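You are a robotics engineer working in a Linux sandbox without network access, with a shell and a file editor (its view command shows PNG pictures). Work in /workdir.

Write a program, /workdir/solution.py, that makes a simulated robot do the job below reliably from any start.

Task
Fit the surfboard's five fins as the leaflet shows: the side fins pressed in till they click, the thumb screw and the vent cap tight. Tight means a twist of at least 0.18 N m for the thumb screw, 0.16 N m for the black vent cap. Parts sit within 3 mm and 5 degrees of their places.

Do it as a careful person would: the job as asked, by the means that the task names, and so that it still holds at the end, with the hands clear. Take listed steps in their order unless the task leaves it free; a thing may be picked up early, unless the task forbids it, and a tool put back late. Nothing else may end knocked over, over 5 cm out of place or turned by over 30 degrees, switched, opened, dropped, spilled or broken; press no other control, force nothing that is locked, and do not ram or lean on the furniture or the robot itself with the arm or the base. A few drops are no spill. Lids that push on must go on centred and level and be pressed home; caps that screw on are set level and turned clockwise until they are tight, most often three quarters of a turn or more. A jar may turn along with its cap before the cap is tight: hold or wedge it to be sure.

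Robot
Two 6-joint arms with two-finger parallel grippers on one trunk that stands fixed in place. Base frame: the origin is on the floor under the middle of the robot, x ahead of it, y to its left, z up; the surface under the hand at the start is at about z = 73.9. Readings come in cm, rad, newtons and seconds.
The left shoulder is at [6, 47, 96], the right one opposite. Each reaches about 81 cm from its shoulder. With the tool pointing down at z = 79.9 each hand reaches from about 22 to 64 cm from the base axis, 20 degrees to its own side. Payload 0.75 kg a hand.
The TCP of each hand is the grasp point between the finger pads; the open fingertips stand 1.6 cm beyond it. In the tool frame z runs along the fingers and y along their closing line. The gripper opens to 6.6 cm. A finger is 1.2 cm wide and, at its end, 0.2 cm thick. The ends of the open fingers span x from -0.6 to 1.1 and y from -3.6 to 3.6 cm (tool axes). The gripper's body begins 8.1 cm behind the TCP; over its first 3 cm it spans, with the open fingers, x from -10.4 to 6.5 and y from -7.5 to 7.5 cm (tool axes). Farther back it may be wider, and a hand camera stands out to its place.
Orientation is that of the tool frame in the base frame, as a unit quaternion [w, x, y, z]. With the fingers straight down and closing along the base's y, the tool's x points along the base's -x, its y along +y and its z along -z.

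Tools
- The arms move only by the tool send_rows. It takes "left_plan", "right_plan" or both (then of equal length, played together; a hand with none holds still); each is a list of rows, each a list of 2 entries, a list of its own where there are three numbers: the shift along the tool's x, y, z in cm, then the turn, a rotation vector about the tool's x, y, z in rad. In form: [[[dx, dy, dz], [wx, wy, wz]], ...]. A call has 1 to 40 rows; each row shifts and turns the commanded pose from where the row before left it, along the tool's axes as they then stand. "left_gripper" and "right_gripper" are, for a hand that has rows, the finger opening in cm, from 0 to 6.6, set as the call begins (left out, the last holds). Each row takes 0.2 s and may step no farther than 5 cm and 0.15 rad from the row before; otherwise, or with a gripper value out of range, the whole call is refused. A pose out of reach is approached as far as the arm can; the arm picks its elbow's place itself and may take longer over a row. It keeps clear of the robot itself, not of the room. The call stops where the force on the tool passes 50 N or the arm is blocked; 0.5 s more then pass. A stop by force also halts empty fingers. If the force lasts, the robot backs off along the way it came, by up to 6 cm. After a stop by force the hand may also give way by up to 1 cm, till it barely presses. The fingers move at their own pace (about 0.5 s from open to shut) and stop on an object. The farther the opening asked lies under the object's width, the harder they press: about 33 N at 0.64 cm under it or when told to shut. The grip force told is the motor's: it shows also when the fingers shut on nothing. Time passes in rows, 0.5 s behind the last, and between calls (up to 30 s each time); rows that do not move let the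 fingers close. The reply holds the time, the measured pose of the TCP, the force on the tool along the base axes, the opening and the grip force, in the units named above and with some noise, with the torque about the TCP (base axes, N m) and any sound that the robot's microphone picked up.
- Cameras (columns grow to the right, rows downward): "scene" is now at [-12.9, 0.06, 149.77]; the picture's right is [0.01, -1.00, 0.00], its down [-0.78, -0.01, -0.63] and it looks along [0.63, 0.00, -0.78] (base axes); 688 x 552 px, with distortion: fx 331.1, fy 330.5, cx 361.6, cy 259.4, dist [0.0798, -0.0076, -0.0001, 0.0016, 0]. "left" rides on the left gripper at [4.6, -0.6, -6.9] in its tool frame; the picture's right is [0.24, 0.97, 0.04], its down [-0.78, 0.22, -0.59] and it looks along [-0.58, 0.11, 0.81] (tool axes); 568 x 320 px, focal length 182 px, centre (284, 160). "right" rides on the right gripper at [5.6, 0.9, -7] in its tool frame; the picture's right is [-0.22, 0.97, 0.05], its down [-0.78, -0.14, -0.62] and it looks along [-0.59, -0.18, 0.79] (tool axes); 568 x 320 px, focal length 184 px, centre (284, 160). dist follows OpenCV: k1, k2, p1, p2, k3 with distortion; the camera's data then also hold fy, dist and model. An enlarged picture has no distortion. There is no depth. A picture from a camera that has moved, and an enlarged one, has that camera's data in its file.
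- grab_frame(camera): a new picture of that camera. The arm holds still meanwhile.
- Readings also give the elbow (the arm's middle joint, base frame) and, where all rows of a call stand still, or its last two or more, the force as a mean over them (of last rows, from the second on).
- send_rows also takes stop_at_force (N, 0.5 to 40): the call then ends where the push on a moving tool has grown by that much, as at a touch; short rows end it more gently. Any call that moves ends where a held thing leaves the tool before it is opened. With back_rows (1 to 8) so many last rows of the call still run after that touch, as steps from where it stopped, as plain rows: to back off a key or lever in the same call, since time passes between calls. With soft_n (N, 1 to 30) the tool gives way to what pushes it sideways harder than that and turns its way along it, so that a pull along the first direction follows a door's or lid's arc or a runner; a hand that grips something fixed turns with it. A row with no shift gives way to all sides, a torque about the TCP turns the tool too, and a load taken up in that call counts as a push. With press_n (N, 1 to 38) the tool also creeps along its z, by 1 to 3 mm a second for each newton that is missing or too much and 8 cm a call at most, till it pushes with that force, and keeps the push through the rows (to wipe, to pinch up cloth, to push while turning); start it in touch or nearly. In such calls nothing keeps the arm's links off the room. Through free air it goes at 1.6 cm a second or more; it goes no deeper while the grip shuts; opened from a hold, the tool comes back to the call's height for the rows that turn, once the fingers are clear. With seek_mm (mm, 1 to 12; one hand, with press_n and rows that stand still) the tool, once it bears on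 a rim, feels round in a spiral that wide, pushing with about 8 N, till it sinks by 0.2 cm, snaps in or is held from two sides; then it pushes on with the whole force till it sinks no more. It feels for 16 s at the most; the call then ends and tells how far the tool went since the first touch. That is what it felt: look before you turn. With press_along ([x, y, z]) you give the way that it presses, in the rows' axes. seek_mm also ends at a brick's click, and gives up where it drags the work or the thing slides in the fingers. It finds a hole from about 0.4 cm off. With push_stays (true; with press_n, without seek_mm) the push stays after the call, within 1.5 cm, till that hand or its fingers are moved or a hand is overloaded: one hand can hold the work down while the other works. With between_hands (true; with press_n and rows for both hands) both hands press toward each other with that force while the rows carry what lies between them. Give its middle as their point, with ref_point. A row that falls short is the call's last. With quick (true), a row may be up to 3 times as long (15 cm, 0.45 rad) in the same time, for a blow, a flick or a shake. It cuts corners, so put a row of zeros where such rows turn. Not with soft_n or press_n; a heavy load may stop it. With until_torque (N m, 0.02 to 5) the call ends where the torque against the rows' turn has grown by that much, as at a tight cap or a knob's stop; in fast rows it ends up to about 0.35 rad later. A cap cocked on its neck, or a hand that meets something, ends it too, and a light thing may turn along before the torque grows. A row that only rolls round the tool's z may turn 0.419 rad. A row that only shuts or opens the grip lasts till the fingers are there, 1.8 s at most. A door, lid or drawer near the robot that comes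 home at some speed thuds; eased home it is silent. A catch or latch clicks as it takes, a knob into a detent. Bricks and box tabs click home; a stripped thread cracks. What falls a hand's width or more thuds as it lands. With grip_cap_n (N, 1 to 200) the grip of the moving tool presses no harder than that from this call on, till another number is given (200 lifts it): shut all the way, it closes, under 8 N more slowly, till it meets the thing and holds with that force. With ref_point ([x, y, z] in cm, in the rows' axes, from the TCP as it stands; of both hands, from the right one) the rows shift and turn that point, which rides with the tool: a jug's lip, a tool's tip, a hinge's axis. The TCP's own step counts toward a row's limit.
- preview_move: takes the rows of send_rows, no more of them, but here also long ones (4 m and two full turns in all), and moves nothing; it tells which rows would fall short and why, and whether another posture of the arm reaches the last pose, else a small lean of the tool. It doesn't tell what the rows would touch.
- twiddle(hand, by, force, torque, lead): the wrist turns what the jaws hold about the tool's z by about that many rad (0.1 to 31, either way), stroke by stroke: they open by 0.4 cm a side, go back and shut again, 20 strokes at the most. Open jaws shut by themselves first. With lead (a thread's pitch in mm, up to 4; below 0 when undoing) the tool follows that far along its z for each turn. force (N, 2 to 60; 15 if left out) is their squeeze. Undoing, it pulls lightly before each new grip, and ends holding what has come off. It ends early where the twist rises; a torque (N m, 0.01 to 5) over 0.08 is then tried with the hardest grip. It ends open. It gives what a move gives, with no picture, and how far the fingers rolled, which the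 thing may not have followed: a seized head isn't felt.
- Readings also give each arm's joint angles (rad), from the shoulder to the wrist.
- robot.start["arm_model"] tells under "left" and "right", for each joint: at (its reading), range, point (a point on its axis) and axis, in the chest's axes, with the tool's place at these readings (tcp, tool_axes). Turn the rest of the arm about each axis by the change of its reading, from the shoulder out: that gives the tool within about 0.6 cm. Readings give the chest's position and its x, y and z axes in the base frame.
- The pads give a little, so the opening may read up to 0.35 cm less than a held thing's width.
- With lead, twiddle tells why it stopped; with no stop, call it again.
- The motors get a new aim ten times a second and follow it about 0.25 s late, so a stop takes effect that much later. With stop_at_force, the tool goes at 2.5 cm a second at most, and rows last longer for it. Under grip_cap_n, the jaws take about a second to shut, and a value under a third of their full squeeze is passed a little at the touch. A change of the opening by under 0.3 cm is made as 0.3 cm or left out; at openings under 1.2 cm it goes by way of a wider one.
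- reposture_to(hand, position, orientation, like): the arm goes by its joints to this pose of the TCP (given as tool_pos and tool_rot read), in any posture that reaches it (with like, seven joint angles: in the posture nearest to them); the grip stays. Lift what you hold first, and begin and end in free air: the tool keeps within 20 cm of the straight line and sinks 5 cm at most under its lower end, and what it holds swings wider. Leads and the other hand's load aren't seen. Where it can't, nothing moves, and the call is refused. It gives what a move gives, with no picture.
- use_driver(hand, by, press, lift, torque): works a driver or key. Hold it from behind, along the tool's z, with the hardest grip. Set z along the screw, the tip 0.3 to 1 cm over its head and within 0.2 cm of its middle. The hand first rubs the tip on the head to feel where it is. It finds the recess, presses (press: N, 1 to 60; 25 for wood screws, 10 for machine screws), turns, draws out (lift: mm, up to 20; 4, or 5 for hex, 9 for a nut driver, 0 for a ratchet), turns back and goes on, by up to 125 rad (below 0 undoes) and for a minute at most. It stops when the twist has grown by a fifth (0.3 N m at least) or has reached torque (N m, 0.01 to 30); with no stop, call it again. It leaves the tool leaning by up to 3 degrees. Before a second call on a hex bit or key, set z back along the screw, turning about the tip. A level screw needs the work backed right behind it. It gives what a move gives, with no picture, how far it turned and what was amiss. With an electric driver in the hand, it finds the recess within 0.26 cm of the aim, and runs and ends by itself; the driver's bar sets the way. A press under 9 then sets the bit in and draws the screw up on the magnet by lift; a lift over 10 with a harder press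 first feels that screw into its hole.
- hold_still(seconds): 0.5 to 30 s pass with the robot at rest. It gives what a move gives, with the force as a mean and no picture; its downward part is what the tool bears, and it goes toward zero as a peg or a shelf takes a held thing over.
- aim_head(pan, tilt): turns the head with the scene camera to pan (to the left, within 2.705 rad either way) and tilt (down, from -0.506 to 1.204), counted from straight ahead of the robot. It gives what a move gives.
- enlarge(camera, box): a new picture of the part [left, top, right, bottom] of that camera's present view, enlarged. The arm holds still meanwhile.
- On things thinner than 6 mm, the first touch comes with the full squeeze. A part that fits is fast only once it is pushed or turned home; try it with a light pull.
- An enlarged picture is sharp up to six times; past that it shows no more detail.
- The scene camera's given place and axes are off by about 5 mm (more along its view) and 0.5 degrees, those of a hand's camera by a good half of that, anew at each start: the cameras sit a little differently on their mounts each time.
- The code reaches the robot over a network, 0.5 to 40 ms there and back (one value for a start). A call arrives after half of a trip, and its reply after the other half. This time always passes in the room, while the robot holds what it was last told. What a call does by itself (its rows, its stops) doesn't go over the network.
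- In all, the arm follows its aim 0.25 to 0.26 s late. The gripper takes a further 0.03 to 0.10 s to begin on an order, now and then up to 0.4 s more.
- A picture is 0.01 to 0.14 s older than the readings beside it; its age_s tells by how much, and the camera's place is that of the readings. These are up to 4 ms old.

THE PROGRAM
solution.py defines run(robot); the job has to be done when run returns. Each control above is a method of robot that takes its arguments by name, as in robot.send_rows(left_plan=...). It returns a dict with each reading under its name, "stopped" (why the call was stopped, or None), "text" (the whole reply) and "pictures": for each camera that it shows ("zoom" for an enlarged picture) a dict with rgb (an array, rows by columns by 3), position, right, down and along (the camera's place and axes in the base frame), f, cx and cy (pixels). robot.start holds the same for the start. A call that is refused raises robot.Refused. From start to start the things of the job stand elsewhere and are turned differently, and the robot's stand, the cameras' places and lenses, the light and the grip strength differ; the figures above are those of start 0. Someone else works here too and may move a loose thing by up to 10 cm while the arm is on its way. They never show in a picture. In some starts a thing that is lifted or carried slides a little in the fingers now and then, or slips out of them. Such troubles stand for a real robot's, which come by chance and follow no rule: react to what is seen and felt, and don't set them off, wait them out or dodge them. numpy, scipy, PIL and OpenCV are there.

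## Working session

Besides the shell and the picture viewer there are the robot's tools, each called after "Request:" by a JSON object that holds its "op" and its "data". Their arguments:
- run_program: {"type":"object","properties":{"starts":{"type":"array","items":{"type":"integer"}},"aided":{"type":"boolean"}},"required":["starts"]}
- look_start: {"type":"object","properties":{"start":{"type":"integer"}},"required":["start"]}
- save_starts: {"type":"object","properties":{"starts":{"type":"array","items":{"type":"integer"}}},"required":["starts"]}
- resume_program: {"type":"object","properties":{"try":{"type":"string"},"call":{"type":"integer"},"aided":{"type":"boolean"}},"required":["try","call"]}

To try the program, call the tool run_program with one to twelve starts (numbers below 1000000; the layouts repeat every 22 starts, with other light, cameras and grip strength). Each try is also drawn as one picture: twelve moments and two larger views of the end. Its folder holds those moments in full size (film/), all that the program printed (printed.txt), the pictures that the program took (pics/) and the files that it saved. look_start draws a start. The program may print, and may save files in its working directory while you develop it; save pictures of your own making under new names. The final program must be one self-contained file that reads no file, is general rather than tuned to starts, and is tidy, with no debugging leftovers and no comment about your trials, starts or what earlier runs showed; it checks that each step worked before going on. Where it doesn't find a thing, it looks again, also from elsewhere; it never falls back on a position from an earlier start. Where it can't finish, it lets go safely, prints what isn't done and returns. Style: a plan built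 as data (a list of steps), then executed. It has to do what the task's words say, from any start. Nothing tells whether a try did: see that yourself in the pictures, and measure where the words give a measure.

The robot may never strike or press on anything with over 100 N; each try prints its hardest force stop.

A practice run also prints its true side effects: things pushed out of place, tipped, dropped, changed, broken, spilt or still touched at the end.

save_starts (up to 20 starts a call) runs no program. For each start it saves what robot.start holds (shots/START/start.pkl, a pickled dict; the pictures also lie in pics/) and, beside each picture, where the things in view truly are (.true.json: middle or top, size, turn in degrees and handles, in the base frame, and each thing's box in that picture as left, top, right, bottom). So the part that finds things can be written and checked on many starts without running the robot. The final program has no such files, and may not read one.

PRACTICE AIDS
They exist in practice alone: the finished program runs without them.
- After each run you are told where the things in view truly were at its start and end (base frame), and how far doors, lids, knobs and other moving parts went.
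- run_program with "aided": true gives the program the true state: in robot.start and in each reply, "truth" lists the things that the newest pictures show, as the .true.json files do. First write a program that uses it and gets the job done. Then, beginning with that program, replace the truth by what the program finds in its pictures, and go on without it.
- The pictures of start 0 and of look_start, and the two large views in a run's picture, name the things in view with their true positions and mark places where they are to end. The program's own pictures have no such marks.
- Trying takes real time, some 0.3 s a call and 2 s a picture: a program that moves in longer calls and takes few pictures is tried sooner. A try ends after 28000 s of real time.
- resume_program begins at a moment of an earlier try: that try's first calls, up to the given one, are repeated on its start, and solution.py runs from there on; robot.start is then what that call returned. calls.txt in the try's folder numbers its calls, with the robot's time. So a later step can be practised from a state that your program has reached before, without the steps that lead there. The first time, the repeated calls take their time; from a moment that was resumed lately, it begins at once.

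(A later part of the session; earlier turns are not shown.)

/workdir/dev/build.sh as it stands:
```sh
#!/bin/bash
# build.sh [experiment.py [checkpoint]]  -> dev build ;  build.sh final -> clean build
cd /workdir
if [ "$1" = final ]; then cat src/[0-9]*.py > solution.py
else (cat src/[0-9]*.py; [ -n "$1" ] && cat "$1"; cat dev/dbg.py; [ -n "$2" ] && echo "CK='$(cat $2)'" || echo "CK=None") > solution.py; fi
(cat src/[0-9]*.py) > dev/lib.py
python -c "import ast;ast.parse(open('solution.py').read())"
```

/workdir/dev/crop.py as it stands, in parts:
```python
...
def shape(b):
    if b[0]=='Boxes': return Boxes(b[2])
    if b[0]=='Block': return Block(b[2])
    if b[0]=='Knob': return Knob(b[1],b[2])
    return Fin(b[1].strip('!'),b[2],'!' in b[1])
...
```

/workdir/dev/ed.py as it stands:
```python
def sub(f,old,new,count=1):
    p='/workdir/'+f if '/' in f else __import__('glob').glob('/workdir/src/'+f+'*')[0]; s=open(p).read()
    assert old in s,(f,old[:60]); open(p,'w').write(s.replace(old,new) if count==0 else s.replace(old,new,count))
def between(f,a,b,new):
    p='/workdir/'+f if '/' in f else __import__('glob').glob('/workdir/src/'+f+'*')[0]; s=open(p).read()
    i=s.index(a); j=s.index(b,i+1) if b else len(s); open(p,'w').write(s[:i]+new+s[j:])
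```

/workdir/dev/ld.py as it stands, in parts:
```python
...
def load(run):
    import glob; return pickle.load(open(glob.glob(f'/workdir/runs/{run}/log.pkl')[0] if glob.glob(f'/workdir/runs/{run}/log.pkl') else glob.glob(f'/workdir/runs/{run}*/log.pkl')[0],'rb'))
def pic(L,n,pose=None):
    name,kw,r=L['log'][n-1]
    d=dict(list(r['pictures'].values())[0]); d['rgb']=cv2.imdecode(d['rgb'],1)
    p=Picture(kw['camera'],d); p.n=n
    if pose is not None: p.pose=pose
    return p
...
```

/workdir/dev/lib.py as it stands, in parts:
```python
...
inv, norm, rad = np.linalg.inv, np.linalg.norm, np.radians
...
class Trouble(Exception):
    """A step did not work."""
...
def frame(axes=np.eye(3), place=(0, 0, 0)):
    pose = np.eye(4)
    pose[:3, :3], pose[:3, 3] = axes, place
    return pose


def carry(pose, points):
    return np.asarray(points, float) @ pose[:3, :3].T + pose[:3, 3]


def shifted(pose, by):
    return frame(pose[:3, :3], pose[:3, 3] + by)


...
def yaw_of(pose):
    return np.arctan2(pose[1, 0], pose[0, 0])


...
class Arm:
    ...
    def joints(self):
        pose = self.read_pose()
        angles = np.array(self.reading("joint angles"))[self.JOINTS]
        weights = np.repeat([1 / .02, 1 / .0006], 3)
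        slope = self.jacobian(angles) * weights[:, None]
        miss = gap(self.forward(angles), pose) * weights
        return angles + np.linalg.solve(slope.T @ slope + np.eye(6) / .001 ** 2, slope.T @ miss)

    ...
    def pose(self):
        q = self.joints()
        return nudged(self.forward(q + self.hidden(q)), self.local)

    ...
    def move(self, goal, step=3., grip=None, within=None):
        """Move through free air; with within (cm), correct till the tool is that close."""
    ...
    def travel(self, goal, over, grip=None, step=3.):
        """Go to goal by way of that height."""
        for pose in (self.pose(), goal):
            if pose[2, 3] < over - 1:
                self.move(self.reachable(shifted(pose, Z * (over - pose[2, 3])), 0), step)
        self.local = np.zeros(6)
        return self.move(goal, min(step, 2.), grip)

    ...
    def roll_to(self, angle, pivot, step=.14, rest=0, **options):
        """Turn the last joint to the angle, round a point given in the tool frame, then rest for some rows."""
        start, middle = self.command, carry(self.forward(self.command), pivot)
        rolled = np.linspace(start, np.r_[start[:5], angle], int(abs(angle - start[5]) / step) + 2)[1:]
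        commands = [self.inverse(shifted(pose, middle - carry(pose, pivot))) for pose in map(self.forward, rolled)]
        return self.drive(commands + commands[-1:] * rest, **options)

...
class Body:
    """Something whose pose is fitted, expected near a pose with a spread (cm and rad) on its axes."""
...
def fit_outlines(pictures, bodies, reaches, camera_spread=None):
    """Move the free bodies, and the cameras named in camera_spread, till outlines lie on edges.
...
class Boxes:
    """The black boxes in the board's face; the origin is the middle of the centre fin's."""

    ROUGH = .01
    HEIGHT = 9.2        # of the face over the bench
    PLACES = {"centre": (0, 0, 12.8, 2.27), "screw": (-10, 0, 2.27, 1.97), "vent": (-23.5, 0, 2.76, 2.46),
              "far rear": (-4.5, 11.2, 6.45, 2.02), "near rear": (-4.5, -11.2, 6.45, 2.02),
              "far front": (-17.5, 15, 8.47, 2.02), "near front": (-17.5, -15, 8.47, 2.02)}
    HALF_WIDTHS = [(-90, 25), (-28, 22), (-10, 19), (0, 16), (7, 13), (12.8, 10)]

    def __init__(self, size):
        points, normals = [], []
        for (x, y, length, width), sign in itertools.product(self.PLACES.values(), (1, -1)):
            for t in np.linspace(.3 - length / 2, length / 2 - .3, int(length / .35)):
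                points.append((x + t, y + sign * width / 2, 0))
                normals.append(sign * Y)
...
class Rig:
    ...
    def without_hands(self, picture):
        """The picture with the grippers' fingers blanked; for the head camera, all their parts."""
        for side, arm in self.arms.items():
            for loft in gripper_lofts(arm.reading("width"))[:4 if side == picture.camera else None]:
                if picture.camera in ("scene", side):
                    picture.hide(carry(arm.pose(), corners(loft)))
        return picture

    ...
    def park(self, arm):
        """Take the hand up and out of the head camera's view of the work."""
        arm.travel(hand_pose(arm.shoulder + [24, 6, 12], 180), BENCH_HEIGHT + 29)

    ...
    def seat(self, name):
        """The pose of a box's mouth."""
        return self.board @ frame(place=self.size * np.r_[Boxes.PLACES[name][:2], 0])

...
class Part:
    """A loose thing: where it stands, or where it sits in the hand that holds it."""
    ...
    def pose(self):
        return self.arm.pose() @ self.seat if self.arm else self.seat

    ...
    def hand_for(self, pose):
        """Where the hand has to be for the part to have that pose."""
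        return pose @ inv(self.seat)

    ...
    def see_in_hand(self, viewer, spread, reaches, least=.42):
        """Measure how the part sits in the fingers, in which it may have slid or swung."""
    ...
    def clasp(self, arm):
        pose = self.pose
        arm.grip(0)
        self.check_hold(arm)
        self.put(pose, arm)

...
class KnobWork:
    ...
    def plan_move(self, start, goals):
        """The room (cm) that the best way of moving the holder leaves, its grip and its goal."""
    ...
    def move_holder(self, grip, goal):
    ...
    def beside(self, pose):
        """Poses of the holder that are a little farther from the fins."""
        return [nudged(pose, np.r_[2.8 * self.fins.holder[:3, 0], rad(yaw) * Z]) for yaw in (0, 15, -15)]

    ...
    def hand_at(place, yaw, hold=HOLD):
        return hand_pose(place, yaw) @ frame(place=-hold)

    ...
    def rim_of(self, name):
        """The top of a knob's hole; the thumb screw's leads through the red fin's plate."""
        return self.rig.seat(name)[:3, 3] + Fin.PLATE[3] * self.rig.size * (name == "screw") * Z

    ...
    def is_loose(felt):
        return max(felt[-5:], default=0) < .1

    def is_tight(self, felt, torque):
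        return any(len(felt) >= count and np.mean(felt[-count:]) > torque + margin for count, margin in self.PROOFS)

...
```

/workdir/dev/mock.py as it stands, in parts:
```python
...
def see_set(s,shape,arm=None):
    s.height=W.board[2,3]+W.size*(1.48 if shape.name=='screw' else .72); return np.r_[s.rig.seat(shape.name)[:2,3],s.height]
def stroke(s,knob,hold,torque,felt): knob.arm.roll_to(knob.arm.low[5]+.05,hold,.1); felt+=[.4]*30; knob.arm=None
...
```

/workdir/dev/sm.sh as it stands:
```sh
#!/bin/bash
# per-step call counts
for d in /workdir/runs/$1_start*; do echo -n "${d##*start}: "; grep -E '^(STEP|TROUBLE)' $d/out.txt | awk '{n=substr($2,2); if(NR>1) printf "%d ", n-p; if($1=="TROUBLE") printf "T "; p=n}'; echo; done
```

View /workdir/pics/a.png

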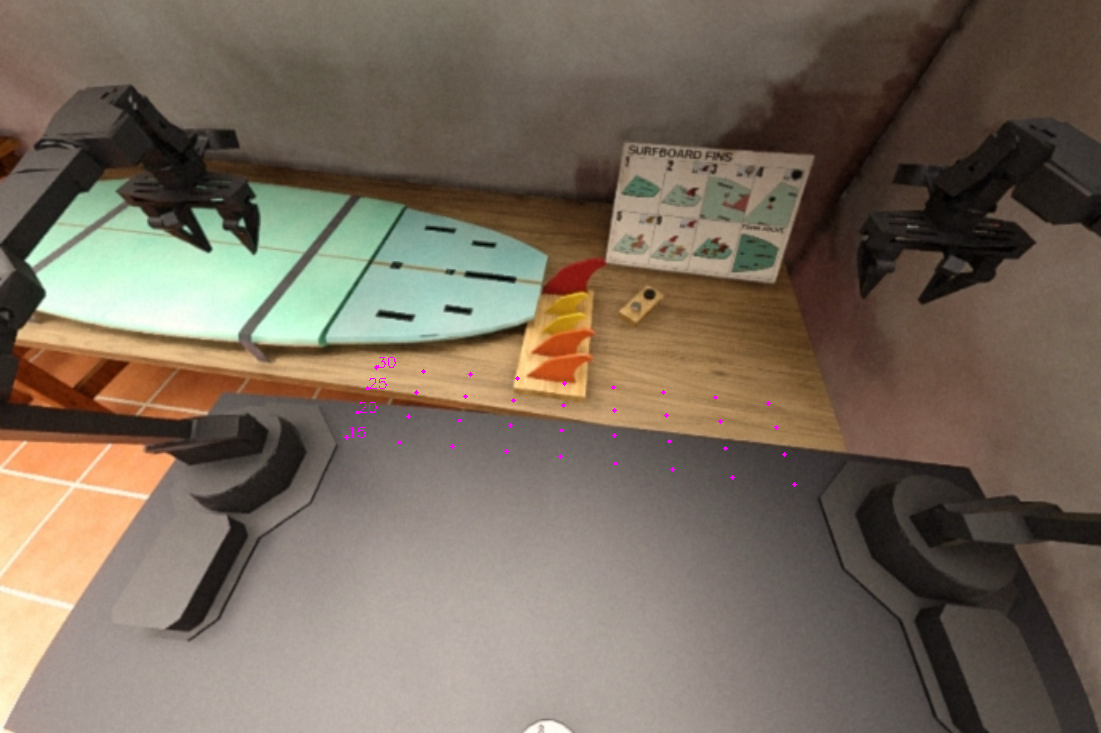

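```bash
cd /workdir/runs && for d in 036_start*; do echo -n "${d##*start}: "; awk '/^STEP.*tighten the thumb/{f=1} /^STEP.*vent cap in/{f=0} f&&/^take/{gsub(/\]\[.*/,""); gsub(/.*\[ ?/,""); t=$0} f&&/^stroke/{n=0;s=0;m=0; for(i=1;i<=NF;i++){if($i=="h"){h=$(i+1);k=i+2}}; for(i=k;i<=NF;i++){n++;s+=$i}; if(n) printf "(%s) h%s n%d m%d; ",t,h,n,s/n}' $d/out.txt; echo; done | cut -c1-330
```

```text
32: (0.2 -0.05 1.23) h1.58 n60 m18; (0.21 -0.05 0.73) h1.58 n60 m24; (0.26 -0.03 0.59) h1.58 n53 m26; (0.21 -0.01 0.72) h1.57 n27 m24; 
35: (0.3 -0.06 1.29) h1.46 n60 m15; (0.35 -0.04 0.93) h1.42 n60 m26; (0.33 -0.01 0.77) h1.42 n34 m34; 
37: (0.24 -0. 1.25) h1.53 n35 m15; (0.25 -0.01 0.77) h1.46 n60 m25; (0.22 0. 0.71) h1.46 n42 m30; (0.23 0.02 0.79) h1.46 n8 m31; 
38: (0.2 0.01 1.24) h1.50 n60 m13; (0.21 0.04 0.76) h1.47 n60 m21; (0.26 -0.01 0.83) h1.46 n57 m21; (0.21 0.02 0.81) h1.47 n51 m22; (0.21 0.04 0.84) h1.47 n44 m23; (0.24 0.05 0.77) h1.45 n37 m21; (0.26 0.02 0.75) h1.45 n40 m24; (-0.02 -0.02 1.14) h1.46 n25 m23; 
60: (0.23 0. 1.22) h1.50 n60 m16; (0.3 0.01 0.86) h1.45 n60 m32; 
61: (0.29 -0.05 1.16) h1.51 n60 m18; (0.22 0.01 0.74) h1.47 n60 m31; (0.21 -0.02 0.74) h1.47 n6 m37; 
62: (0.29 -0.01 1.14) h1.65 n60 m21; (0.25 0. 1.18) h1.61 n51 m33; 
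63: (0.16 -0.03 1.21) h1.51 n60 m17; (0.33 -0.04 0.65) h1.51 n56 m33; 
64: (0.19 -0.09 1.2 ) h1.40 n60 m16; (0.21 -0.05 0.84) h1.39 n60 m28; (0.25 -0.03 0.87) h1.38 n23 m36; 
65: (0.28 0.01 1.27) h1.50 n26 m13; (0.38 -0.01 1.23) h1.43 n60 m23; (0.12 0.02 0.76) h1.44 n41 m34; 
66: (0.34 -0.03 1.25) h1.45 n60 m16; (0.16 -0.04 0.94) h1.40 n60 m30; (0.21 -0.03 0.8 ) h1.39 n14 m36; 
67: (0.26 0.02 1.21) h1.49 n60 m15; (0.18 -0.01 0.82) h1.45 n60 m26; (0.16 0.01 0.85) h1.44 n29 m35; 
```

```bash
cd /workdir/dev && python - <<'E'
from ed import *
between('60','''        arm.move(shifted(arm.pose(), 3 * Z), .6)
        arm.travel(block.hand_for''','''        arm.move(block.hand_for(shifted(goal, .6 * Z))''','''        if norm(goal[:3, 3] - block.pose[:3, 3]) > 4:
            arm.move(shifted(arm.pose(), 3 * Z), .6)
            arm.travel(block.hand_for(shifted(goal, 2.5 * Z)), over, step=1.5)
            block.see_in_hand(arm, (.5, .15, .3, .02, .1, .02), (.8, .5, .3, .15), 0)
''')
between('60','''        room, grip, stand = self.plan_move(self.block.pose, stands)
        if room < .9 and self.home is None''','    def return_holder','''        room, grip, stand = self.plan_move(self.block.pose, stands)
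        for enough in (.9, .3, 0):
            if room < enough:
                aside = max(self.beside(self.block.pose), key=lambda pose: self.plan_move(pose, stands)[0])
                self.move_holder(*self.plan_move(self.block.pose, [aside])[1:])
                room, grip, stand = self.plan_move(self.block.pose, stands)
        self.move_holder(grip, stand)

''')
between('60','''        looking = arm.joints()[5]''','''        raise Trouble(f"the {shape.title} does not come tight")''','''        looking = arm.joints()[5]

        def centre(height, hold=self.HOLD, within=None):
            arm.move(self.hand_at(place + height * Z, np.degrees(yaw_of(arm.pose())), hold), .3, within=within)

        for _ in range(40):
            place, hold = self.see_set(shape, arm), self.HOLD
            if not self.is_loose(felt):
                hold = np.r_[hold[:2], np.clip(1.92 + self.rim_of(name)[2] - place[2], .7, hold[2])]
            if norm(carry(arm.pose(), self.HOLD) - place - .3 * Z) > .35:
                centre(.3, within=.15)
            arm.roll_to(arm.high[5] - .08, 0 * X)
            centre(0, hold, .07)
            knob = Part(rig, shape, frame(place=place))
            knob.clasp(arm)
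            self.stroke(knob, hold, torque, felt)
            arm.grip(shape.thick + 1.5)
            if self.is_tight(felt, torque):
                self.height = None
                arm.move(shifted(arm.pose(), 4 * Z), 1.)
                return rig.park(arm)
            centre(.3)
            arm.roll_to(looking, 0 * X)
''')
E
cd .. && dev/build.sh dev/e5.py && cd dev && python mock.py 19 | cut -c1-500
```

```text
19 ok 345 x1 l-10 s0>[ 44 -12] x-5 l48 s0>[ 4 -9] x-5 l48 s0>[ 44 -12] l hand centre centre:1664<tighten   0.2; l hand centre grip:352<clasp   0.2; l hand centre tighten:1676   0.2; l hand centre grip:352<tighten   0.3; l hand centre tighten:1683   1.0; l hand centre tighten:1672   1.0; l hand board centre:1664<tighten   0.6
```

Request:
{"op": "run_program", "data": {"starts": [68,69,70,71,72,73,74,75,76,77,78,79], "aided": true}}

```text
start 68: the program ran to its end; ended at 1527 s after 956 calls; force stops 0; side effects: none; picture: runs/037_start68/film.png
truly, at the start (base frame, cm): red centre fin middle [60.5, -6.5, 82.2], turned -86.0 degrees; orange fin middle [37.5, -10.0, 81.2], turned -86.0 degrees; orange fin middle [43.2, -9.6, 81.2], turned -86.0 degrees; yellow fin middle [48.8, -9.0, 80.0], turned -87.0 degrees; yellow fin middle [54.5, -8.6, 80.0], turned -86.0 degrees; thumb screw middle [37.4, -24.2, 76.7], turned -58.0 degrees; black vent cap middle [42.7, -26.5, 76.7], turned -78.0 degrees; screw holder middle [40.1, -25.4, 75.4], turned -113.0 degrees; fin holder middle [48.7, -8.0, 75.5], turned -86.0 degrees
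truly, at the end (base frame, cm): red centre fin middle [49.4, 19.7, 88.3], turned -89.0 degrees; orange fin middle [34.9, 33.9, 87.3], turned -88.0 degrees; orange fin middle [63.3, 34.5, 87.3], turned -89.0 degrees; yellow fin middle [38.8, 21.9, 86.1], turned -88.0 degrees; yellow fin middle [59.9, 22.5, 86.1], turned -89.0 degrees; thumb screw middle [49.2, 28.3, 83.3], turned -75.0 degrees; black vent cap middle [48.9, 41.1, 83.0], turned 77.0 degrees; screw holder middle [40.4, -25.2, 75.4], turned -112.0 degrees
DONE

start 69: the program ran to its end; ended at 1612 s after 1015 calls; force stops 0; side effects: none; picture: runs/037_start69/film.png
truly, at the start (base frame, cm): red centre fin middle [59.4, -8.5, 82.2], turned -94.0 degrees; orange fin middle [34.5, -8.8, 81.2], turned -94.0 degrees; orange fin middle [40.6, -9.2, 81.2], turned -94.0 degrees; yellow fin middle [46.6, -9.4, 79.8], turned -94.0 degrees; yellow fin middle [52.7, -9.8, 79.8], turned -94.0 degrees; thumb screw middle [32.6, -23.1, 76.3], turned -63.0 degrees; black vent cap middle [38.5, -24.4, 76.3], turned -124.0 degrees; screw holder middle [35.6, -23.7, 74.9], turned -102.0 degrees; fin holder middle [46.7, -8.4, 75.0], turned -94.0 degrees; leaflet middle [75.3, -28.3, 86.5], turned -91.0 degrees
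truly, at the end (base frame, cm): red centre fin middle [52.7, 16.1, 88.7], turned -93.0 degrees; orange fin middle [38.3, 32.4, 87.7], turned -93.0 degrees; orange fin middle [68.6, 30.9, 87.7], turned -93.0 degrees; yellow fin middle [41.5, 19.4, 86.3], turned -93.0 degrees; yellow fin middle [64.1, 18.3, 86.3], turned -93.0 degrees; thumb screw middle [53.1, 25.4, 83.4], turned -178.0 degrees; black vent cap middle [53.8, 39.0, 83.0], turned -151.0 degrees; screw holder middle [35.5, -23.5, 74.9], turned -102.0 degrees
DONE

start 70: the program ran to its end; ended at 1648 s after 1035 calls; force stops 0; side effects: none; picture: runs/037_start70/film.png
truly, at the start (base frame, cm): red centre fin middle [59.9, -1.1, 81.7], turned -70.0 degrees; orange fin middle [37.1, -11.6, 80.7], turned -70.0 degrees; orange fin middle [42.9, -9.5, 80.7], turned -70.0 degrees; yellow fin middle [48.5, -7.2, 79.3], turned -70.0 degrees; yellow fin middle [54.3, -5.1, 79.3], turned -70.0 degrees; thumb screw middle [42.1, -28.6, 75.7], turned -75.0 degrees; black vent cap middle [48.1, -29.6, 75.7], turned 87.0 degrees; screw holder middle [45.1, -29.1, 74.3], turned -100.0 degrees; fin holder middle [48.2, -6.2, 74.4], turned -70.0 degrees
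truly, at the end (base frame, cm): red centre fin middle [50.6, 16.2, 88.2], turned -92.0 degrees; orange fin middle [36.0, 32.4, 87.2], turned -92.0 degrees; orange fin middle [66.5, 31.2, 87.2], turned -92.0 degrees; yellow fin middle [39.3, 19.3, 85.9], turned -92.0 degrees; yellow fin middle [62.1, 18.4, 85.9], turned -92.0 degrees; thumb screw middle [51.0, 25.5, 82.9], turned 40.0 degrees; black vent cap middle [51.5, 39.2, 82.5], turned 78.0 degrees; screw holder middle [45.3, -29.0, 74.3], turned -100.0 degrees
DONE

start 71: the program ran to its end; ended at 1903 s after 1162 calls; force stops 0; side effects: none; picture: runs/037_start71/film.png
truly, at the start (base frame, cm): red centre fin middle [61.9, -7.4, 81.6], turned -106.0 degrees; orange fin middle [38.6, -2.9, 80.6], turned -107.0 degrees; orange fin middle [44.2, -4.5, 80.6], turned -106.0 degrees; yellow fin middle [49.8, -5.8, 79.3], turned -106.0 degrees; yellow fin middle [55.3, -7.4, 79.3], turned -106.0 degrees; thumb screw middle [36.0, -23.2, 75.9], turned 149.0 degrees; black vent cap middle [41.5, -25.2, 75.9], turned -148.0 degrees; fin holder middle [50.1, -4.9, 74.7], turned -106.0 degrees; screw holder middle [38.8, -24.2, 74.6], turned -110.0 degrees
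truly, at the end (base frame, cm): red centre fin middle [49.8, 20.5, 87.7], turned -85.0 degrees; orange fin middle [34.2, 34.1, 86.8], turned -85.0 degrees; orange fin middle [63.0, 36.4, 86.8], turned -85.0 degrees; yellow fin middle [38.8, 22.2, 85.5], turned -85.0 degrees; yellow fin middle [60.3, 23.9, 85.5], turned -85.0 degrees; thumb screw middle [49.1, 29.3, 82.7], turned 49.0 degrees; black vent cap middle [48.0, 42.3, 82.3], turned 139.0 degrees; screw holder middle [39.0, -24.3, 74.6], turned -109.0 degrees
DONE

start 72: the program ran to its end; ended at 2457 s after 1901 calls; force stops 0; side effects: none; picture: runs/037_start72/film.png
truly, at the start (base frame, cm): red centre fin middle [61.5, -5.2, 83.9], turned -88.0 degrees; orange fin middle [35.7, -8.4, 82.8], turned -88.0 degrees; orange fin middle [42.1, -8.2, 82.8], turned -88.0 degrees; yellow fin middle [48.4, -7.6, 81.4], turned -88.0 degrees; yellow fin middle [54.7, -7.4, 81.4], turned -88.0 degrees; thumb screw middle [54.7, -26.0, 77.7], turned -73.0 degrees; black vent cap middle [60.6, -28.2, 77.7], turned -154.0 degrees; fin holder middle [48.4, -6.6, 76.4], turned -88.0 degrees; screw holder middle [57.6, -27.1, 76.2], turned -111.0 degrees
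truly, at the end (base frame, cm): red centre fin middle [51.5, 17.6, 90.7], turned -88.0 degrees; orange fin middle [47.5, 9.3, 84.8], turned -115.0 degrees; orange fin middle [66.9, 34.3, 89.6], turned -88.0 degrees; yellow fin middle [39.6, 20.0, 88.2], turned -88.0 degrees; yellow fin middle [63.2, 20.7, 88.2], turned -88.0 degrees; thumb screw middle [51.2, 27.3, 85.1], turned -30.0 degrees; black vent cap middle [50.8, 41.5, 84.7], turned -176.0 degrees
set the near front fin in: the orange fin does not go into its box
set the near front fin in: the orange fin does not go into its box
set the near front fin in: the orange fin does not go into its box
set the near front fin in: the orange fin does not go into its box
GAVE UP set the near front fin in

start 73: the program ran to its end; ended at 1543 s after 970 calls; force stops 0; side effects: none; picture: runs/037_start73/film.png
truly, at the start (base frame, cm): red centre fin middle [60.4, -10.7, 82.7], turned -106.0 degrees; orange fin middle [36.2, -6.1, 81.6], turned -106.0 degrees; orange fin middle [42.0, -7.7, 81.6], turned -106.0 degrees; yellow fin middle [47.8, -9.0, 80.3], turned -106.0 degrees; yellow fin middle [53.6, -10.7, 80.3], turned -106.0 degrees; thumb screw middle [47.2, -23.7, 76.8], turned 169.0 degrees; black vent cap middle [53.1, -24.8, 76.8], turned 167.0 degrees; fin holder middle [48.1, -8.1, 75.5], turned -106.0 degrees; screw holder middle [50.2, -24.3, 75.4], turned -101.0 degrees
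truly, at the end (base frame, cm): red centre fin middle [51.3, 16.0, 89.1], turned -90.0 degrees; orange fin middle [36.2, 31.3, 88.1], turned -89.0 degrees; orange fin middle [66.2, 31.5, 88.1], turned -90.0 degrees; yellow fin middle [40.1, 18.6, 86.7], turned -89.0 degrees; yellow fin middle [62.5, 18.8, 86.7], turned -89.0 degrees; thumb screw middle [51.2, 25.2, 83.8], turned -145.0 degrees; black vent cap middle [51.1, 38.7, 83.4], turned 139.0 degrees; screw holder middle [50.3, -24.1, 75.4], turned -101.0 degrees
DONE

start 74: the program ran to its end; ended at 1580 s after 993 calls; force stops 0; side effects: none; picture: runs/037_start74/film.png
truly, at the start (base frame, cm): red centre fin middle [58.3, -10.2, 82.6], turned -103.0 degrees; orange fin middle [33.2, -6.8, 81.5], turned -103.0 degrees; orange fin middle [39.2, -8.1, 81.5], turned -103.0 degrees; yellow fin middle [45.3, -9.2, 80.1], turned -103.0 degrees; yellow fin middle [51.3, -10.6, 80.1], turned -103.0 degrees; thumb screw middle [39.7, -25.3, 76.5], turned -10.0 degrees; black vent cap middle [45.2, -28.3, 76.5], turned -110.0 degrees; screw holder middle [42.5, -26.8, 75.1], turned -119.0 degrees; fin holder middle [45.5, -8.2, 75.2], turned -103.0 degrees
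truly, at the end (base frame, cm): red centre fin middle [50.9, 18.5, 89.2], turned -94.0 degrees; orange fin middle [36.6, 35.4, 88.1], turned -94.0 degrees; orange fin middle [67.5, 33.1, 88.1], turned -94.0 degrees; yellow fin middle [39.6, 22.1, 86.7], turned -94.0 degrees; yellow fin middle [62.6, 20.4, 86.7], turned -94.0 degrees; thumb screw middle [51.6, 27.9, 83.7], turned -17.0 degrees; black vent cap middle [52.6, 41.8, 83.4], turned -3.0 degrees; screw holder middle [42.6, -26.8, 75.1], turned -118.0 degrees
DONE

start 75: the program ran to its end; ended at 1414 s after 896 calls; force stops 0; side effects: none; picture: runs/037_start75/film.png
truly, at the start (base frame, cm): red centre fin middle [55.2, -2.9, 82.1], turned -111.0 degrees; orange fin middle [31.8, 3.9, 81.1], turned -111.0 degrees; orange fin middle [37.4, 1.7, 81.1], turned -111.0 degrees; yellow fin middle [43.0, -0.1, 79.8], turned -111.0 degrees; yellow fin middle [48.5, -2.2, 79.8], turned -111.0 degrees; thumb screw middle [51.8, -26.5, 76.4], turned 115.0 degrees; black vent cap middle [56.6, -23.0, 76.4], turned 94.0 degrees; fin holder middle [43.4, 0.8, 75.1], turned -111.0 degrees; screw holder middle [54.2, -24.7, 75.0], turned -53.0 degrees
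truly, at the end (base frame, cm): red centre fin middle [48.3, 21.6, 88.5], turned -84.0 degrees; orange fin middle [31.9, 35.0, 87.5], turned -84.0 degrees; orange fin middle [61.4, 38.3, 87.5], turned -84.0 degrees; yellow fin middle [37.0, 23.0, 86.2], turned -84.0 degrees; yellow fin middle [59.0, 25.4, 86.2], turned -84.0 degrees; thumb screw middle [47.3, 30.6, 83.3], turned 60.0 degrees; black vent cap middle [45.8, 43.8, 82.9], turned -37.0 degrees; screw holder middle [54.7, -24.7, 75.0], turned -53.0 degrees
DONE

start 76: the program ran to its end; ended at 1530 s after 974 calls; force stops 0; side effects: none; picture: runs/037_start76/film.png
truly, at the start (base frame, cm): red centre fin middle [60.9, -4.4, 82.4], turned -86.0 degrees; orange fin middle [35.7, -8.2, 81.3], turned -86.0 degrees; orange fin middle [41.9, -7.8, 81.3], turned -86.0 degrees; yellow fin middle [48.1, -7.1, 79.9], turned -86.0 degrees; yellow fin middle [54.3, -6.7, 79.9], turned -86.0 degrees; thumb screw middle [45.0, -27.1, 76.3], turned 153.0 degrees; black vent cap middle [50.5, -30.0, 76.3], turned 155.0 degrees; screw holder middle [47.8, -28.5, 74.9], turned -119.0 degrees; fin holder middle [48.0, -6.0, 75.0], turned -86.0 degrees
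truly, at the end (base frame, cm): red centre fin middle [52.4, 18.2, 89.0], turned -89.0 degrees; orange fin middle [36.6, 33.9, 88.0], turned -89.0 degrees; orange fin middle [67.7, 34.4, 88.0], turned -89.0 degrees; yellow fin middle [40.7, 20.8, 86.6], turned -89.0 degrees; yellow fin middle [64.0, 21.2, 86.6], turned -89.0 degrees; thumb screw middle [52.3, 27.7, 83.6], turned 3.0 degrees; black vent cap middle [52.1, 41.7, 83.2], turned 23.0 degrees; screw holder middle [47.9, -28.5, 74.9], turned -118.0 degrees
DONE

start 77: the program ran to its end; ended at 1645 s after 1021 calls; force stops 0; side effects: none; picture: runs/037_start77/film.png
truly, at the start (base frame, cm): red centre fin middle [57.5, -1.8, 81.7], turned -84.0 degrees; orange fin middle [34.1, -6.3, 80.7], turned -84.0 degrees; orange fin middle [39.9, -5.7, 80.7], turned -84.0 degrees; yellow fin middle [45.6, -4.8, 79.4], turned -82.0 degrees; yellow fin middle [51.4, -4.2, 79.4], turned -84.0 degrees; thumb screw middle [50.2, -23.9, 76.0], turned 44.0 degrees; black vent cap middle [56.0, -23.6, 76.0], turned 67.0 degrees; fin holder middle [45.5, -3.9, 74.7], turned -84.0 degrees; screw holder middle [53.1, -23.8, 74.6], turned -86.0 degrees
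truly, at the end (base frame, cm): red centre fin middle [53.1, 18.1, 87.9], turned -91.0 degrees; orange fin middle [38.9, 33.4, 86.9], turned -91.0 degrees; orange fin middle [68.0, 32.8, 86.9], turned -91.0 degrees; yellow fin middle [42.3, 21.0, 85.6], turned -91.0 degrees; yellow fin middle [64.1, 20.6, 85.6], turned -91.0 degrees; thumb screw middle [53.3, 27.1, 82.8], turned -160.0 degrees; black vent cap middle [53.6, 40.2, 82.4], turned 127.0 degrees; screw holder middle [53.3, -23.9, 74.6], turned -86.0 degrees
DONE

start 78: the program ran to its end; ended at 1806 s after 1126 calls; force stops 0; side effects: none; picture: runs/037_start78/film.png
truly, at the start (base frame, cm): red centre fin middle [52.4, -1.6, 81.1], turned -85.0 degrees; orange fin middle [29.3, -5.5, 80.1], turned -85.0 degrees; orange fin middle [35.0, -5.1, 80.1], turned -85.0 degrees; yellow fin middle [40.7, -4.3, 78.9], turned -85.0 degrees; yellow fin middle [46.3, -3.9, 78.9], turned -85.0 degrees; thumb screw middle [45.7, -16.1, 75.6], turned 103.0 degrees; black vent cap middle [51.3, -17.2, 75.6], turned 171.0 degrees; fin holder middle [40.6, -3.4, 74.3], turned -85.0 degrees; screw holder middle [48.5, -16.6, 74.2], turned -101.0 degrees
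truly, at the end (base frame, cm): red centre fin middle [47.5, 27.6, 87.2], turned -86.0 degrees; orange fin middle [32.3, 41.3, 86.3], turned -86.0 degrees; orange fin middle [60.8, 43.1, 86.3], turned -86.0 degrees; yellow fin middle [36.7, 29.5, 85.0], turned -86.0 degrees; yellow fin middle [57.9, 30.8, 85.0], turned -86.0 degrees; thumb screw middle [46.9, 36.3, 82.2], turned 140.0 degrees; black vent cap middle [46.1, 49.1, 81.9], turned -173.0 degrees; screw holder middle [48.1, -19.4, 74.2], turned -85.0 degrees
DONE

start 79: the program ran to its end; ended at 1551 s after 974 calls; force stops 0; side effects: none; picture: runs/037_start79/film.png
truly, at the start (base frame, cm): red centre fin middle [62.0, -7.9, 81.2], turned -90.0 degrees; orange fin middle [39.2, -10.1, 80.2], turned -90.0 degrees; orange fin middle [44.8, -10.1, 80.2], turned -90.0 degrees; yellow fin middle [50.4, -9.7, 79.0], turned -90.0 degrees; yellow fin middle [56.0, -9.7, 79.0], turned -90.0 degrees; thumb screw middle [46.3, -24.4, 75.7], turned -52.0 degrees; black vent cap middle [51.6, -22.8, 75.7], turned -126.0 degrees; screw holder middle [48.9, -23.6, 74.4], turned -73.0 degrees; fin holder middle [50.4, -8.8, 74.5], turned -90.0 degrees; leaflet middle [80.4, -17.9, 86.4], turned -86.0 degrees
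truly, at the end (base frame, cm): red centre fin middle [50.6, 14.3, 87.1], turned -85.0 degrees; orange fin middle [35.5, 27.3, 86.2], turned -85.0 degrees; orange fin middle [63.3, 29.7, 86.2], turned -85.0 degrees; yellow fin middle [40.1, 15.8, 84.9], turned -85.0 degrees; yellow fin middle [60.8, 17.6, 84.9], turned -85.0 degrees; thumb screw middle [49.9, 22.8, 82.2], turned 91.0 degrees; black vent cap middle [48.8, 35.3, 81.9], turned 134.0 degrees; screw holder middle [49.3, -23.3, 74.4], turned -73.0 degrees
DONE
```

```bash
cd /workdir && cp -r src src_037 && cd runs && awk '/^STEP.*set the near front/{f=1} f' 037_start72/out.txt | head -32 | cut -c1-150; awk '/^STEP.*set the near front/{f=1} f&&/^(sink|held)/' 037_start72/out.txt | sed -n '4,24p' | cut -c1-110 | sed 's/orange//' | paste -sd'|'; sh ../dev/sm.sh 037
```

```text
STEP #938 set the near front fin in
take #953 orange right [-4.62 0.08 9.71][-179.5 54.7 -179.7] 0.59
drawn 0.00
held #961 orange slid [ 0.01 -0.04 -0.03][ 0.1 -0.4 0. ] local [0.03 0.1 0.03] 1 [0.85 0.66] [0.85 0.66]
held #967 orange slid [ 0.02 -0.02 0.01][-0.2 -0.2 -0. ] local [-0.02 0.18 0.01] 2 [0.75 0.55] [0.75 0.55]
take #974 orange left [-3.28 0.13 4.79][ -0.6 -35.2 179.9] 0.62
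held #982 orange slid [ 0.32 0.25 -0.17][0.3 0. 0.3] local [ 0.05 -0.04 -0.04] 1 [0.84 0.02] [0.84 0.02]
held #986 orange slid [ 0.2 0.1 -0.12][0.2 0.1 0.7] local [ 0.04 -0.08 -0.02] 1 [0.87 0.01] [0.87 0.01]
#999 f 0 [-0.04 -0.27 0.2 ][-0.3 0.2 -0.2] F [-4 -2 10]
#1000 f 0 [-0.03 -0.42 0.1 ][-0.6 0.4 -0. ] F [-4 -2 10]
#1001 f 0 [-0.12 -0.33 0.07][-0.4 0.1 -0. ] F [ 0 -2 2]
#1002 f 2.50 [-0.11 -0.43 -0.21][-0.5 0.4 0.1] F [-2 -3 12]
#1003 f 2.50 [-0.08 -0.44 -0.27][-0.5 0.4 0. ] F [-5 -1 16]
sink orange False 0.27
#1004 f 0 [-0.16 0.1 -0.07][ 0.3 0.2 -0.1] F [ 0 -2 -3]
#1011 f 0 [-0.02 0.02] [-0.13 -0.08 -0.2 ][-0.2 0.5 0.1] F [-4 2 10]
#1012 f 0 [-0.02 0.02] [-0.04 -0.12 -0.22][-0.5 0.4 0.3] F [-5 3 12]
sink orange False 0.22
#1013 f 0 [-0.02 0.02] [-0.14 -0.13 0.08][-0. 0.4 0.1] F [-1 -1 -4]
#1018 f 0 [ 0. -0.06] [-0.13 -0.08 -0.18][-0.1 0.3 0.2] F [-5 2 5]
#1019 f 0 [ 0. -0.06] [-0.1 -0.15 -0.21][-0.3 0.4 0.4] F [-6 3 10]
sink orange False 0.21
#1020 f 0 [ 0. -0.06] [-0.06 -0.13 0.09][ 0.1 0.3 -0. ] F [-4 1 -4]
#1024 f 0 [0.05 0.07] [-0.03 0.08 -0.14][0.1 0. 0.1] F [-6 0 3]
#1025 f 0 [0.05 0.07] [ 0.04 0.05 -0.15][-0.5 0.3 0.3] F [-7 2 10]
sink orange False 0.15
#1026 f 0 [0.05 0.07] [-0.01 0.14 0.19][ 0.1 -0.1 0.1] F [-2 0 -3]
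#1029 f 0 [-0.11 -0.02] [-0.15 -0.07 -0.09][-0.1 0.2 0. ] F [-4 1 3]
#1030 f 0 [-0.11 -0.02] [-0.05 -0.06 -0.13][-0.3 0.2 0.5] F [-6 2 10]
sink orange False 0.13
#1031 f 0 [-0.11 -0.02] [-0.11 -0.13 0.16][ 0.1 -0.1 0.1] F [-2 1 -5]
#1037 f 0 [ 0.12 -0.08] [ 0.05 -0.06 -0.09][0.1 0.6 0.2] F [-7 2 6]
held #986  slid [ 0.2 0.1 -0.12][0.2 0.1 0.7] local [ 0.04 -0.08 -0.02] 1 [0.87 0.01] [0.87 0.01]|sink  False 0.27|sink  False 0.22|sink  False 0.21|sink  False 0.15|sink  False 0.13|sink  False 0.10|sink  False 0.05|sink  False 0.07|held #1062  slid [ 0.03 0.15 -0.09][ -0.2 -10.5 0.2] local [ 0.09 -0.06 0. ] 1 [0.85 0.05] [0.85 0.05]|sink  False -0.66|sink  False -0.63|sink  False -0.63|sink  False -0.63|sink  False -0.65|sink  False -0.30|sink  False -0.20|sink  False -0.04|held #1131  slid [ 0.03 0.06 -0. ][-1.1 -9. -0.8] local [ 0.11 -0.08 0.05] 1 [0.87 0.05] [0.87 0.05]|sink  False -0.18|sink  False 0.05
68: 5 21 22 79 3 39 40 277 47 108 37 71 3 63 3 71 3 61 
69: 7 21 22 72 3 39 48 256 46 132 35 83 22 67 3 63 23 70 
70: 5 24 22 93 3 40 56 307 47 108 32 73 3 67 3 69 15 65 
71: 5 21 22 67 3 41 43 436 45 132 41 77 3 72 3 74 3 71 
72: 5 20 22 98 3 37 51 218 57 107 38 68 19 76 24 71 24 265 T 239 T 228 T 208 T 
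73: 6 20 22 67 3 41 53 261 51 109 43 64 3 71 3 78 3 69 
74: 5 22 22 73 3 38 49 241 55 109 38 77 22 74 3 75 22 62 
75: 6 20 22 75 3 43 43 231 52 92 41 63 3 64 3 65 3 64 
76: 5 20 22 93 3 43 42 257 34 106 44 67 3 66 3 74 22 67 
77: 6 21 22 91 3 37 44 277 50 99 31 73 23 65 3 81 20 72 
78: 5 24 22 63 3 69 52 408 36 133 37 74 3 72 3 59 3 57 
79: 6 24 22 99 3 39 41 277 44 93 44 68 3 63 3 75 3 64 
```

```bash
cd /workdir/dev && python show.py 037_start72 980-987; i=$(python show.py 037_start72 980-983 | tail -1 | cut -d' ' -f1); python show.py 037_start72 2 .8 ${i}s $i; grep -h '^held.* \(red\|yellow\|orange\)' ../runs/03[3567]*/out.txt | sed -E 's/.*\[([^[]*)\]$/\1/' | awk '{b=int($2*10); c[b]++} END{for(i=0;i<10;i++) printf "%d:%d ",i,c[i]}'
```

```text
586 #982 ['s', 'l'] [('orange', {'s': 0.84, 'l': 0.02}), ('Boxes', {'s': 0.24, 'l': 0.1})]
587 #986 ['s', 'l'] [('orange', {'s': 0.87, 'l': 0.01}), ('Boxes', {'s': 0.23, 'l': 0.1})]
0:67 1:100 2:137 3:124 4:115 5:85 6:111 7:122 8:52 9:4 
```

View /workdir/pics/a.png

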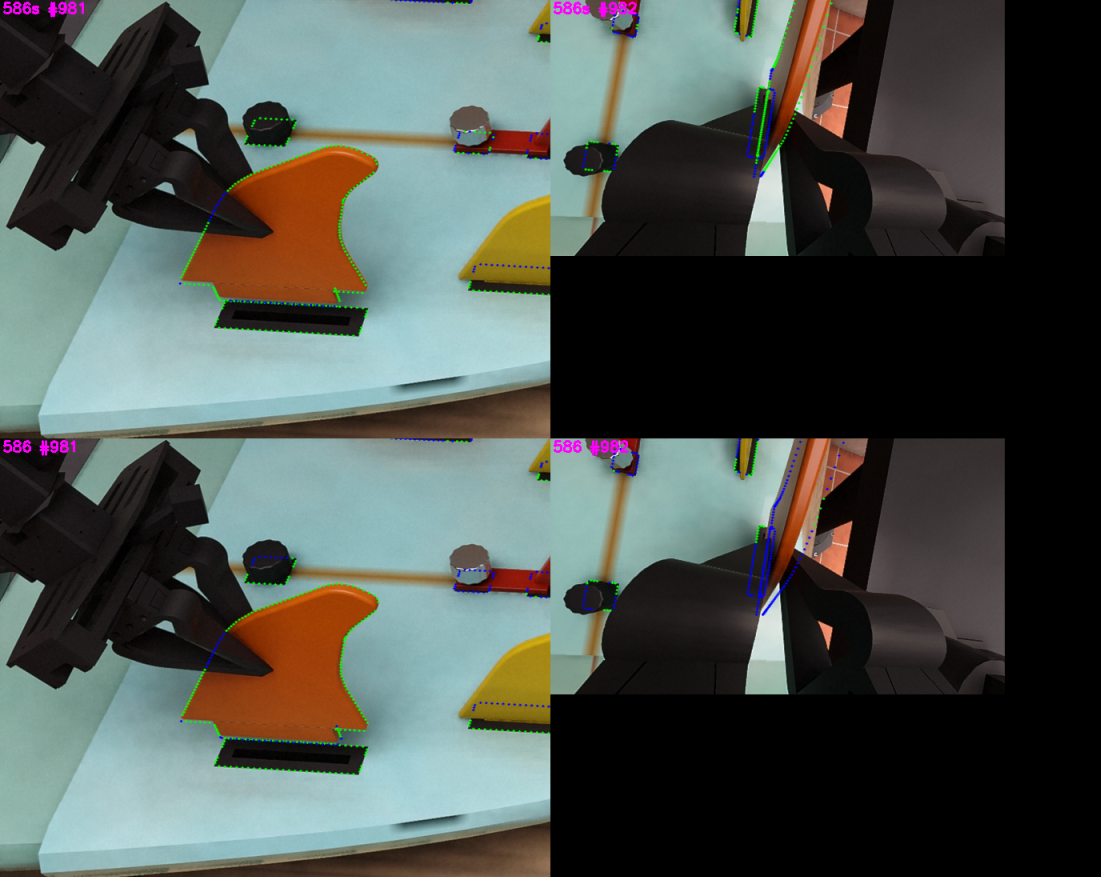

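```bash
cd /workdir/dev && cat >> ld.py <<'E'
def ckload(run,which=0):
    import glob,io,zlib,base64,lib
    class U(pickle.Unpickler):
        def persistent_load(s,k): return None if k in('NONE','SPY') else getattr(lib,k)
    f=sorted(glob.glob(f'/workdir/runs/{run}/ck_*'),key=lambda x:int(x.split('ck_')[1].split('_')[0]))[which]
    return U(io.BytesIO(zlib.decompress(base64.b64decode(open(f,'rb').read())))).load()[1]
E
cat > t9.py <<'E'
from ld import *
import glob
for d in sorted(glob.glob('../runs/03[67]_*')):
    run=d.split('/')[-1]; L=load(run); r=ckload(run)[0]; by={}
    for f in L['fits']:
        b=f['bodies'][0]
        if b[0]=='Fin' and '!' not in b[1] and f['pics'][-1][1]=='left' and L['log'][f['n']-3][2].get('left_width',9)<1:
            if f['n'] not in by or sum(b[6].values())>sum(by[f['n']]['bodies'][0][6].values())+.1: by[f['n']]=f
    rows=[]
    for f in by.values():
        b=f['bodies'][0]; S=r.left.eye@inv(f['pics'][-1][3])@b[4]; n=S[:3,1]*np.sign(S[1,1])
        rows.append([n@(S[:3,3]-Z),S[1,3],np.degrees(n[0]),np.degrees(n[2]),b[6]['left']])
    R=np.array(rows); print(run[-2:],'pad',(100*R[:,0]).round().astype(int),'tab',(100*np.median(R[:,1])).round(),(100*R[:,1].std()).round(),'ang',np.median(R[:,2:4],0).round(1),'seen',(10*R[:,4]).round().astype(int))
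E
python t9.py | tr -s ' '
```

```text
32 pad [ 0 0 0 4 4 2 2 1 -1 3 3 2 0 -11 -1 1 -1] tab 3.0 8.0 ang [ 0.2 -0.2] seen [0 0 0 3 3 3 2 1 2 2 2 3 2 2 1 1 2]
35 pad [-2 -1 1 -1 0 0 -2 0 0 -1 0 0 -2 0 0] tab 3.0 3.0 ang [ 0.4 -0.3] seen [3 3 3 5 5 5 5 5 5 4 4 4 4 4 4]
37 pad [4 1 0] tab 3.0 2.0 ang [ 0. -0.3] seen [1 2 3]
38 pad [1 3 2] tab 5.0 4.0 ang [-0.1 -0.4] seen [1 1 2]
60 pad [ 3 4 3 2 3 2 2 21 2 8 8 1 2 3 -24] tab 5.0 13.0 ang [0.4 0. ] seen [0 1 1 2 2 3 1 0 1 2 2 2 1 1 1]
61 pad [2 3 2 3 3 3 1 3 2 3 8 3 2 3 3] tab 6.0 3.0 ang [ 0.4 -0.1] seen [1 2 2 4 4 4 4 4 4 4 4 4 3 3 4]
62 pad [-1 0 0 1 3 2 -1 0 -2 -1 -1 -2 0 -1 -1] tab -0.0 2.0 ang [0.3 0.2] seen [2 2 2 3 2 3 2 2 3 2 2 3 2 2 2]
63 pad [0 0 2 2 2 2 0 2 1 3 2 1 2 1 1] tab 3.0 2.0 ang [0.3 0. ] seen [2 2 2 4 4 4 5 5 4 4 4 4 4 4 4]
64 pad [-3 -2 -3 0 3 0 -4 -3 -5 -1 -1 -1 -5 -3 -5] tab -3.0 3.0 ang [-0.2 -0.1] seen [0 1 1 2 2 2 1 1 1 3 3 3 1 1 2]
65 pad [36 13 13 2 37 19 5 2 1 17 8 27 2 2 1] tab 13.0 18.0 ang [ 0.3 -0.4] seen [1 1 3 4 4 5 2 3 4 1 2 2 2 2 3]
66 pad [4 5 4 4 6 5 4 3 3 5 6 6 2 2 2] tab 6.0 2.0 ang [ 0.4 -0.2] seen [1 1 1 2 2 2 1 1 2 3 3 3 1 1 1]
67 pad [3 4 3 3 4 3 3 3 2 4 4 4 4 4 3] tab 5.0 2.0 ang [ 0.3 -0.1] seen [1 1 2 4 4 4 2 3 4 4 4 4 2 3 4]
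68 pad [3 3 2 3 4 2 3 2 1 4 3 3 2 2 2] tab 4.0 2.0 ang [0.3 0. ] seen [1 1 2 4 4 4 4 4 4 3 3 4 2 3 4]
69 pad [3 3 2 4 4 4 3 3 3 2 3 1 3 4 3] tab 6.0 2.0 ang [ 0.3 -0.2] seen [2 2 2 5 5 5 5 5 5 4 4 5 3 3 4]
70 pad [-1 -1 -2 2 1 1 -1 0 -2 1 1 0 2 0 -1] tab 1.0 3.0 ang [0.4 0.1] seen [1 1 2 4 4 4 3 4 4 4 3 3 1 2 3]
71 pad [ 0 0 -1 0 0 -1 -1 0 -2 -1 -1 -1 0 -1 -2] tab 2.0 1.0 ang [0.6 0.1] seen [2 2 2 4 4 4 4 4 4 4 4 4 4 4 4]
72 pad [ 1 -1 -1 -1 -1 -1 -2 -1 -2 2 0 0 34 44 60 65 29 41 51 60 61 65 64 63 63 77 79 70] tab 36.0 29.0 ang [ 0.1 -0. ] seen [0 1 1 3 3 3 2 2 3 3 2 3 0 0 1 0 0 0 0 1 0 0 0 0 1 1 1 0]
73 pad [ 6 8 36 1 0 0 -1 1 -1 1 2 2 2 1 0] tab 4.0 19.0 ang [ 0.3 -0.3] seen [1 1 5 4 3 4 3 3 3 3 2 4 2 2 2]
74 pad [-2 -2 -2 -1 -2 0 -2 -2 -1 -2 -2 -3 -2 -2 -2] tab -3.0 2.0 ang [0.1 0.2] seen [2 3 3 4 5 5 4 5 5 4 4 4 4 4 4]
75 pad [2 0 2 3 3 3 2 2 2 3 3 2 3 1 1] tab 4.0 2.0 ang [ 0.2 -0.2] seen [2 2 2 4 4 4 4 4 4 3 3 4 2 3 4]
76 pad [2 1 2 3 4 2 1 2 1 2 4 1 3 3 1] tab 5.0 2.0 ang [ 0.3 -0.1] seen [0 0 1 2 3 2 2 3 4 3 3 2 1 2 2]
77 pad [-3 -3 10 -3 0 3 -4 -4 -4 2 24 0 -3 30 19] tab 4.0 19.0 ang [ 0.3 -0.4] seen [2 2 4 2 2 2 2 2 2 1 3 4 2 1 4]
78 pad [ 0 1 -1 0 0 0 -1 0 -1 0 1 1 -3 -1 -2] tab 1.0 2.0 ang [ 0. -0.2] seen [2 2 3 4 4 4 3 3 3 3 4 4 3 2 3]
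79 pad [4 4 3 3 3 3 2 2 1 1 3 2 1 1 1] tab 4.0 2.0 ang [0.3 0. ] seen [1 1 1 4 4 4 2 2 2 2 3 3 1 2 2]
```

```bash
cd /workdir/dev && cat > t10.py <<'E'
from ld import *
import glob,re
out=[]
for d in sorted(glob.glob('../runs/03[67]_*')):
    run=d.split('/')[-1]; L=load(run); r=ckload(run)[0]; a=r.left; lines=open(d+'/out.txt').read().split('\n')
    for l,l2 in zip(lines,lines[1:]):
        if not(l.startswith('held') and l2.startswith('in ')): continue
        n=int(l.split()[1][1:]); box=l2[3:l2.index(' tilt')]; f=[f for f in L['fits'] if f['n']==n][0]
        r.link.state=L['log'][n-3][2]; a.local=np.zeros(6); seat=r.seat(box)
        lat=lambda H: (H[:3,1]@(H[:3,3]-seat[:3,3]))*np.sign(H[0,1])
        row=[["centre","far rear","near rear","far front","near front"].index(box),lat(f['bodies'][0][4]),lat(a.pose())]
        for reaches,sp in (((.4,.25,.15),(.1,.003)),((.4,.25,.15),(.15,.004)),((.8,.5,.3,.15),(.15,.004))):
            p=r.without_hands(pic(L,n,a.pose()@a.eye)); fit_outlines([p],[Body(Boxes(r.size),r.board)],reaches,{'left':sp}); row.append(lat(p.pose@inv(a.eye)))
        out.append(row)
O=np.array(out)
for k in range(5): o=O[O[:,0]==k,1:]; print(k,len(o),'mean',o.mean(0),'sd',o.std(0),'max',abs(o).max(0))
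E
python t10.py
```

```text
0 24 mean [0.011 0.077 0.069 0.067 0.067] sd [0.048 0.053 0.046 0.044 0.044] max [0.174 0.209 0.144 0.146 0.146]
1 22 mean [0.017 0.051 0.057 0.062 0.062] sd [0.043 0.098 0.049 0.048 0.048] max [0.102 0.26  0.176 0.153 0.153]
2 22 mean [0.004 0.05  0.034 0.031 0.031] sd [0.025 0.031 0.036 0.032 0.032] max [0.056 0.122 0.107 0.095 0.095]
3 22 mean [0.002 0.079 0.072 0.07  0.07 ] sd [0.077 0.097 0.081 0.075 0.076] max [0.25  0.363 0.315 0.268 0.268]
4 21 mean [0.071 0.067 0.055 0.059 0.059] sd [0.139 0.037 0.026 0.026 0.025] max [0.508 0.135 0.094 0.106 0.106]
```

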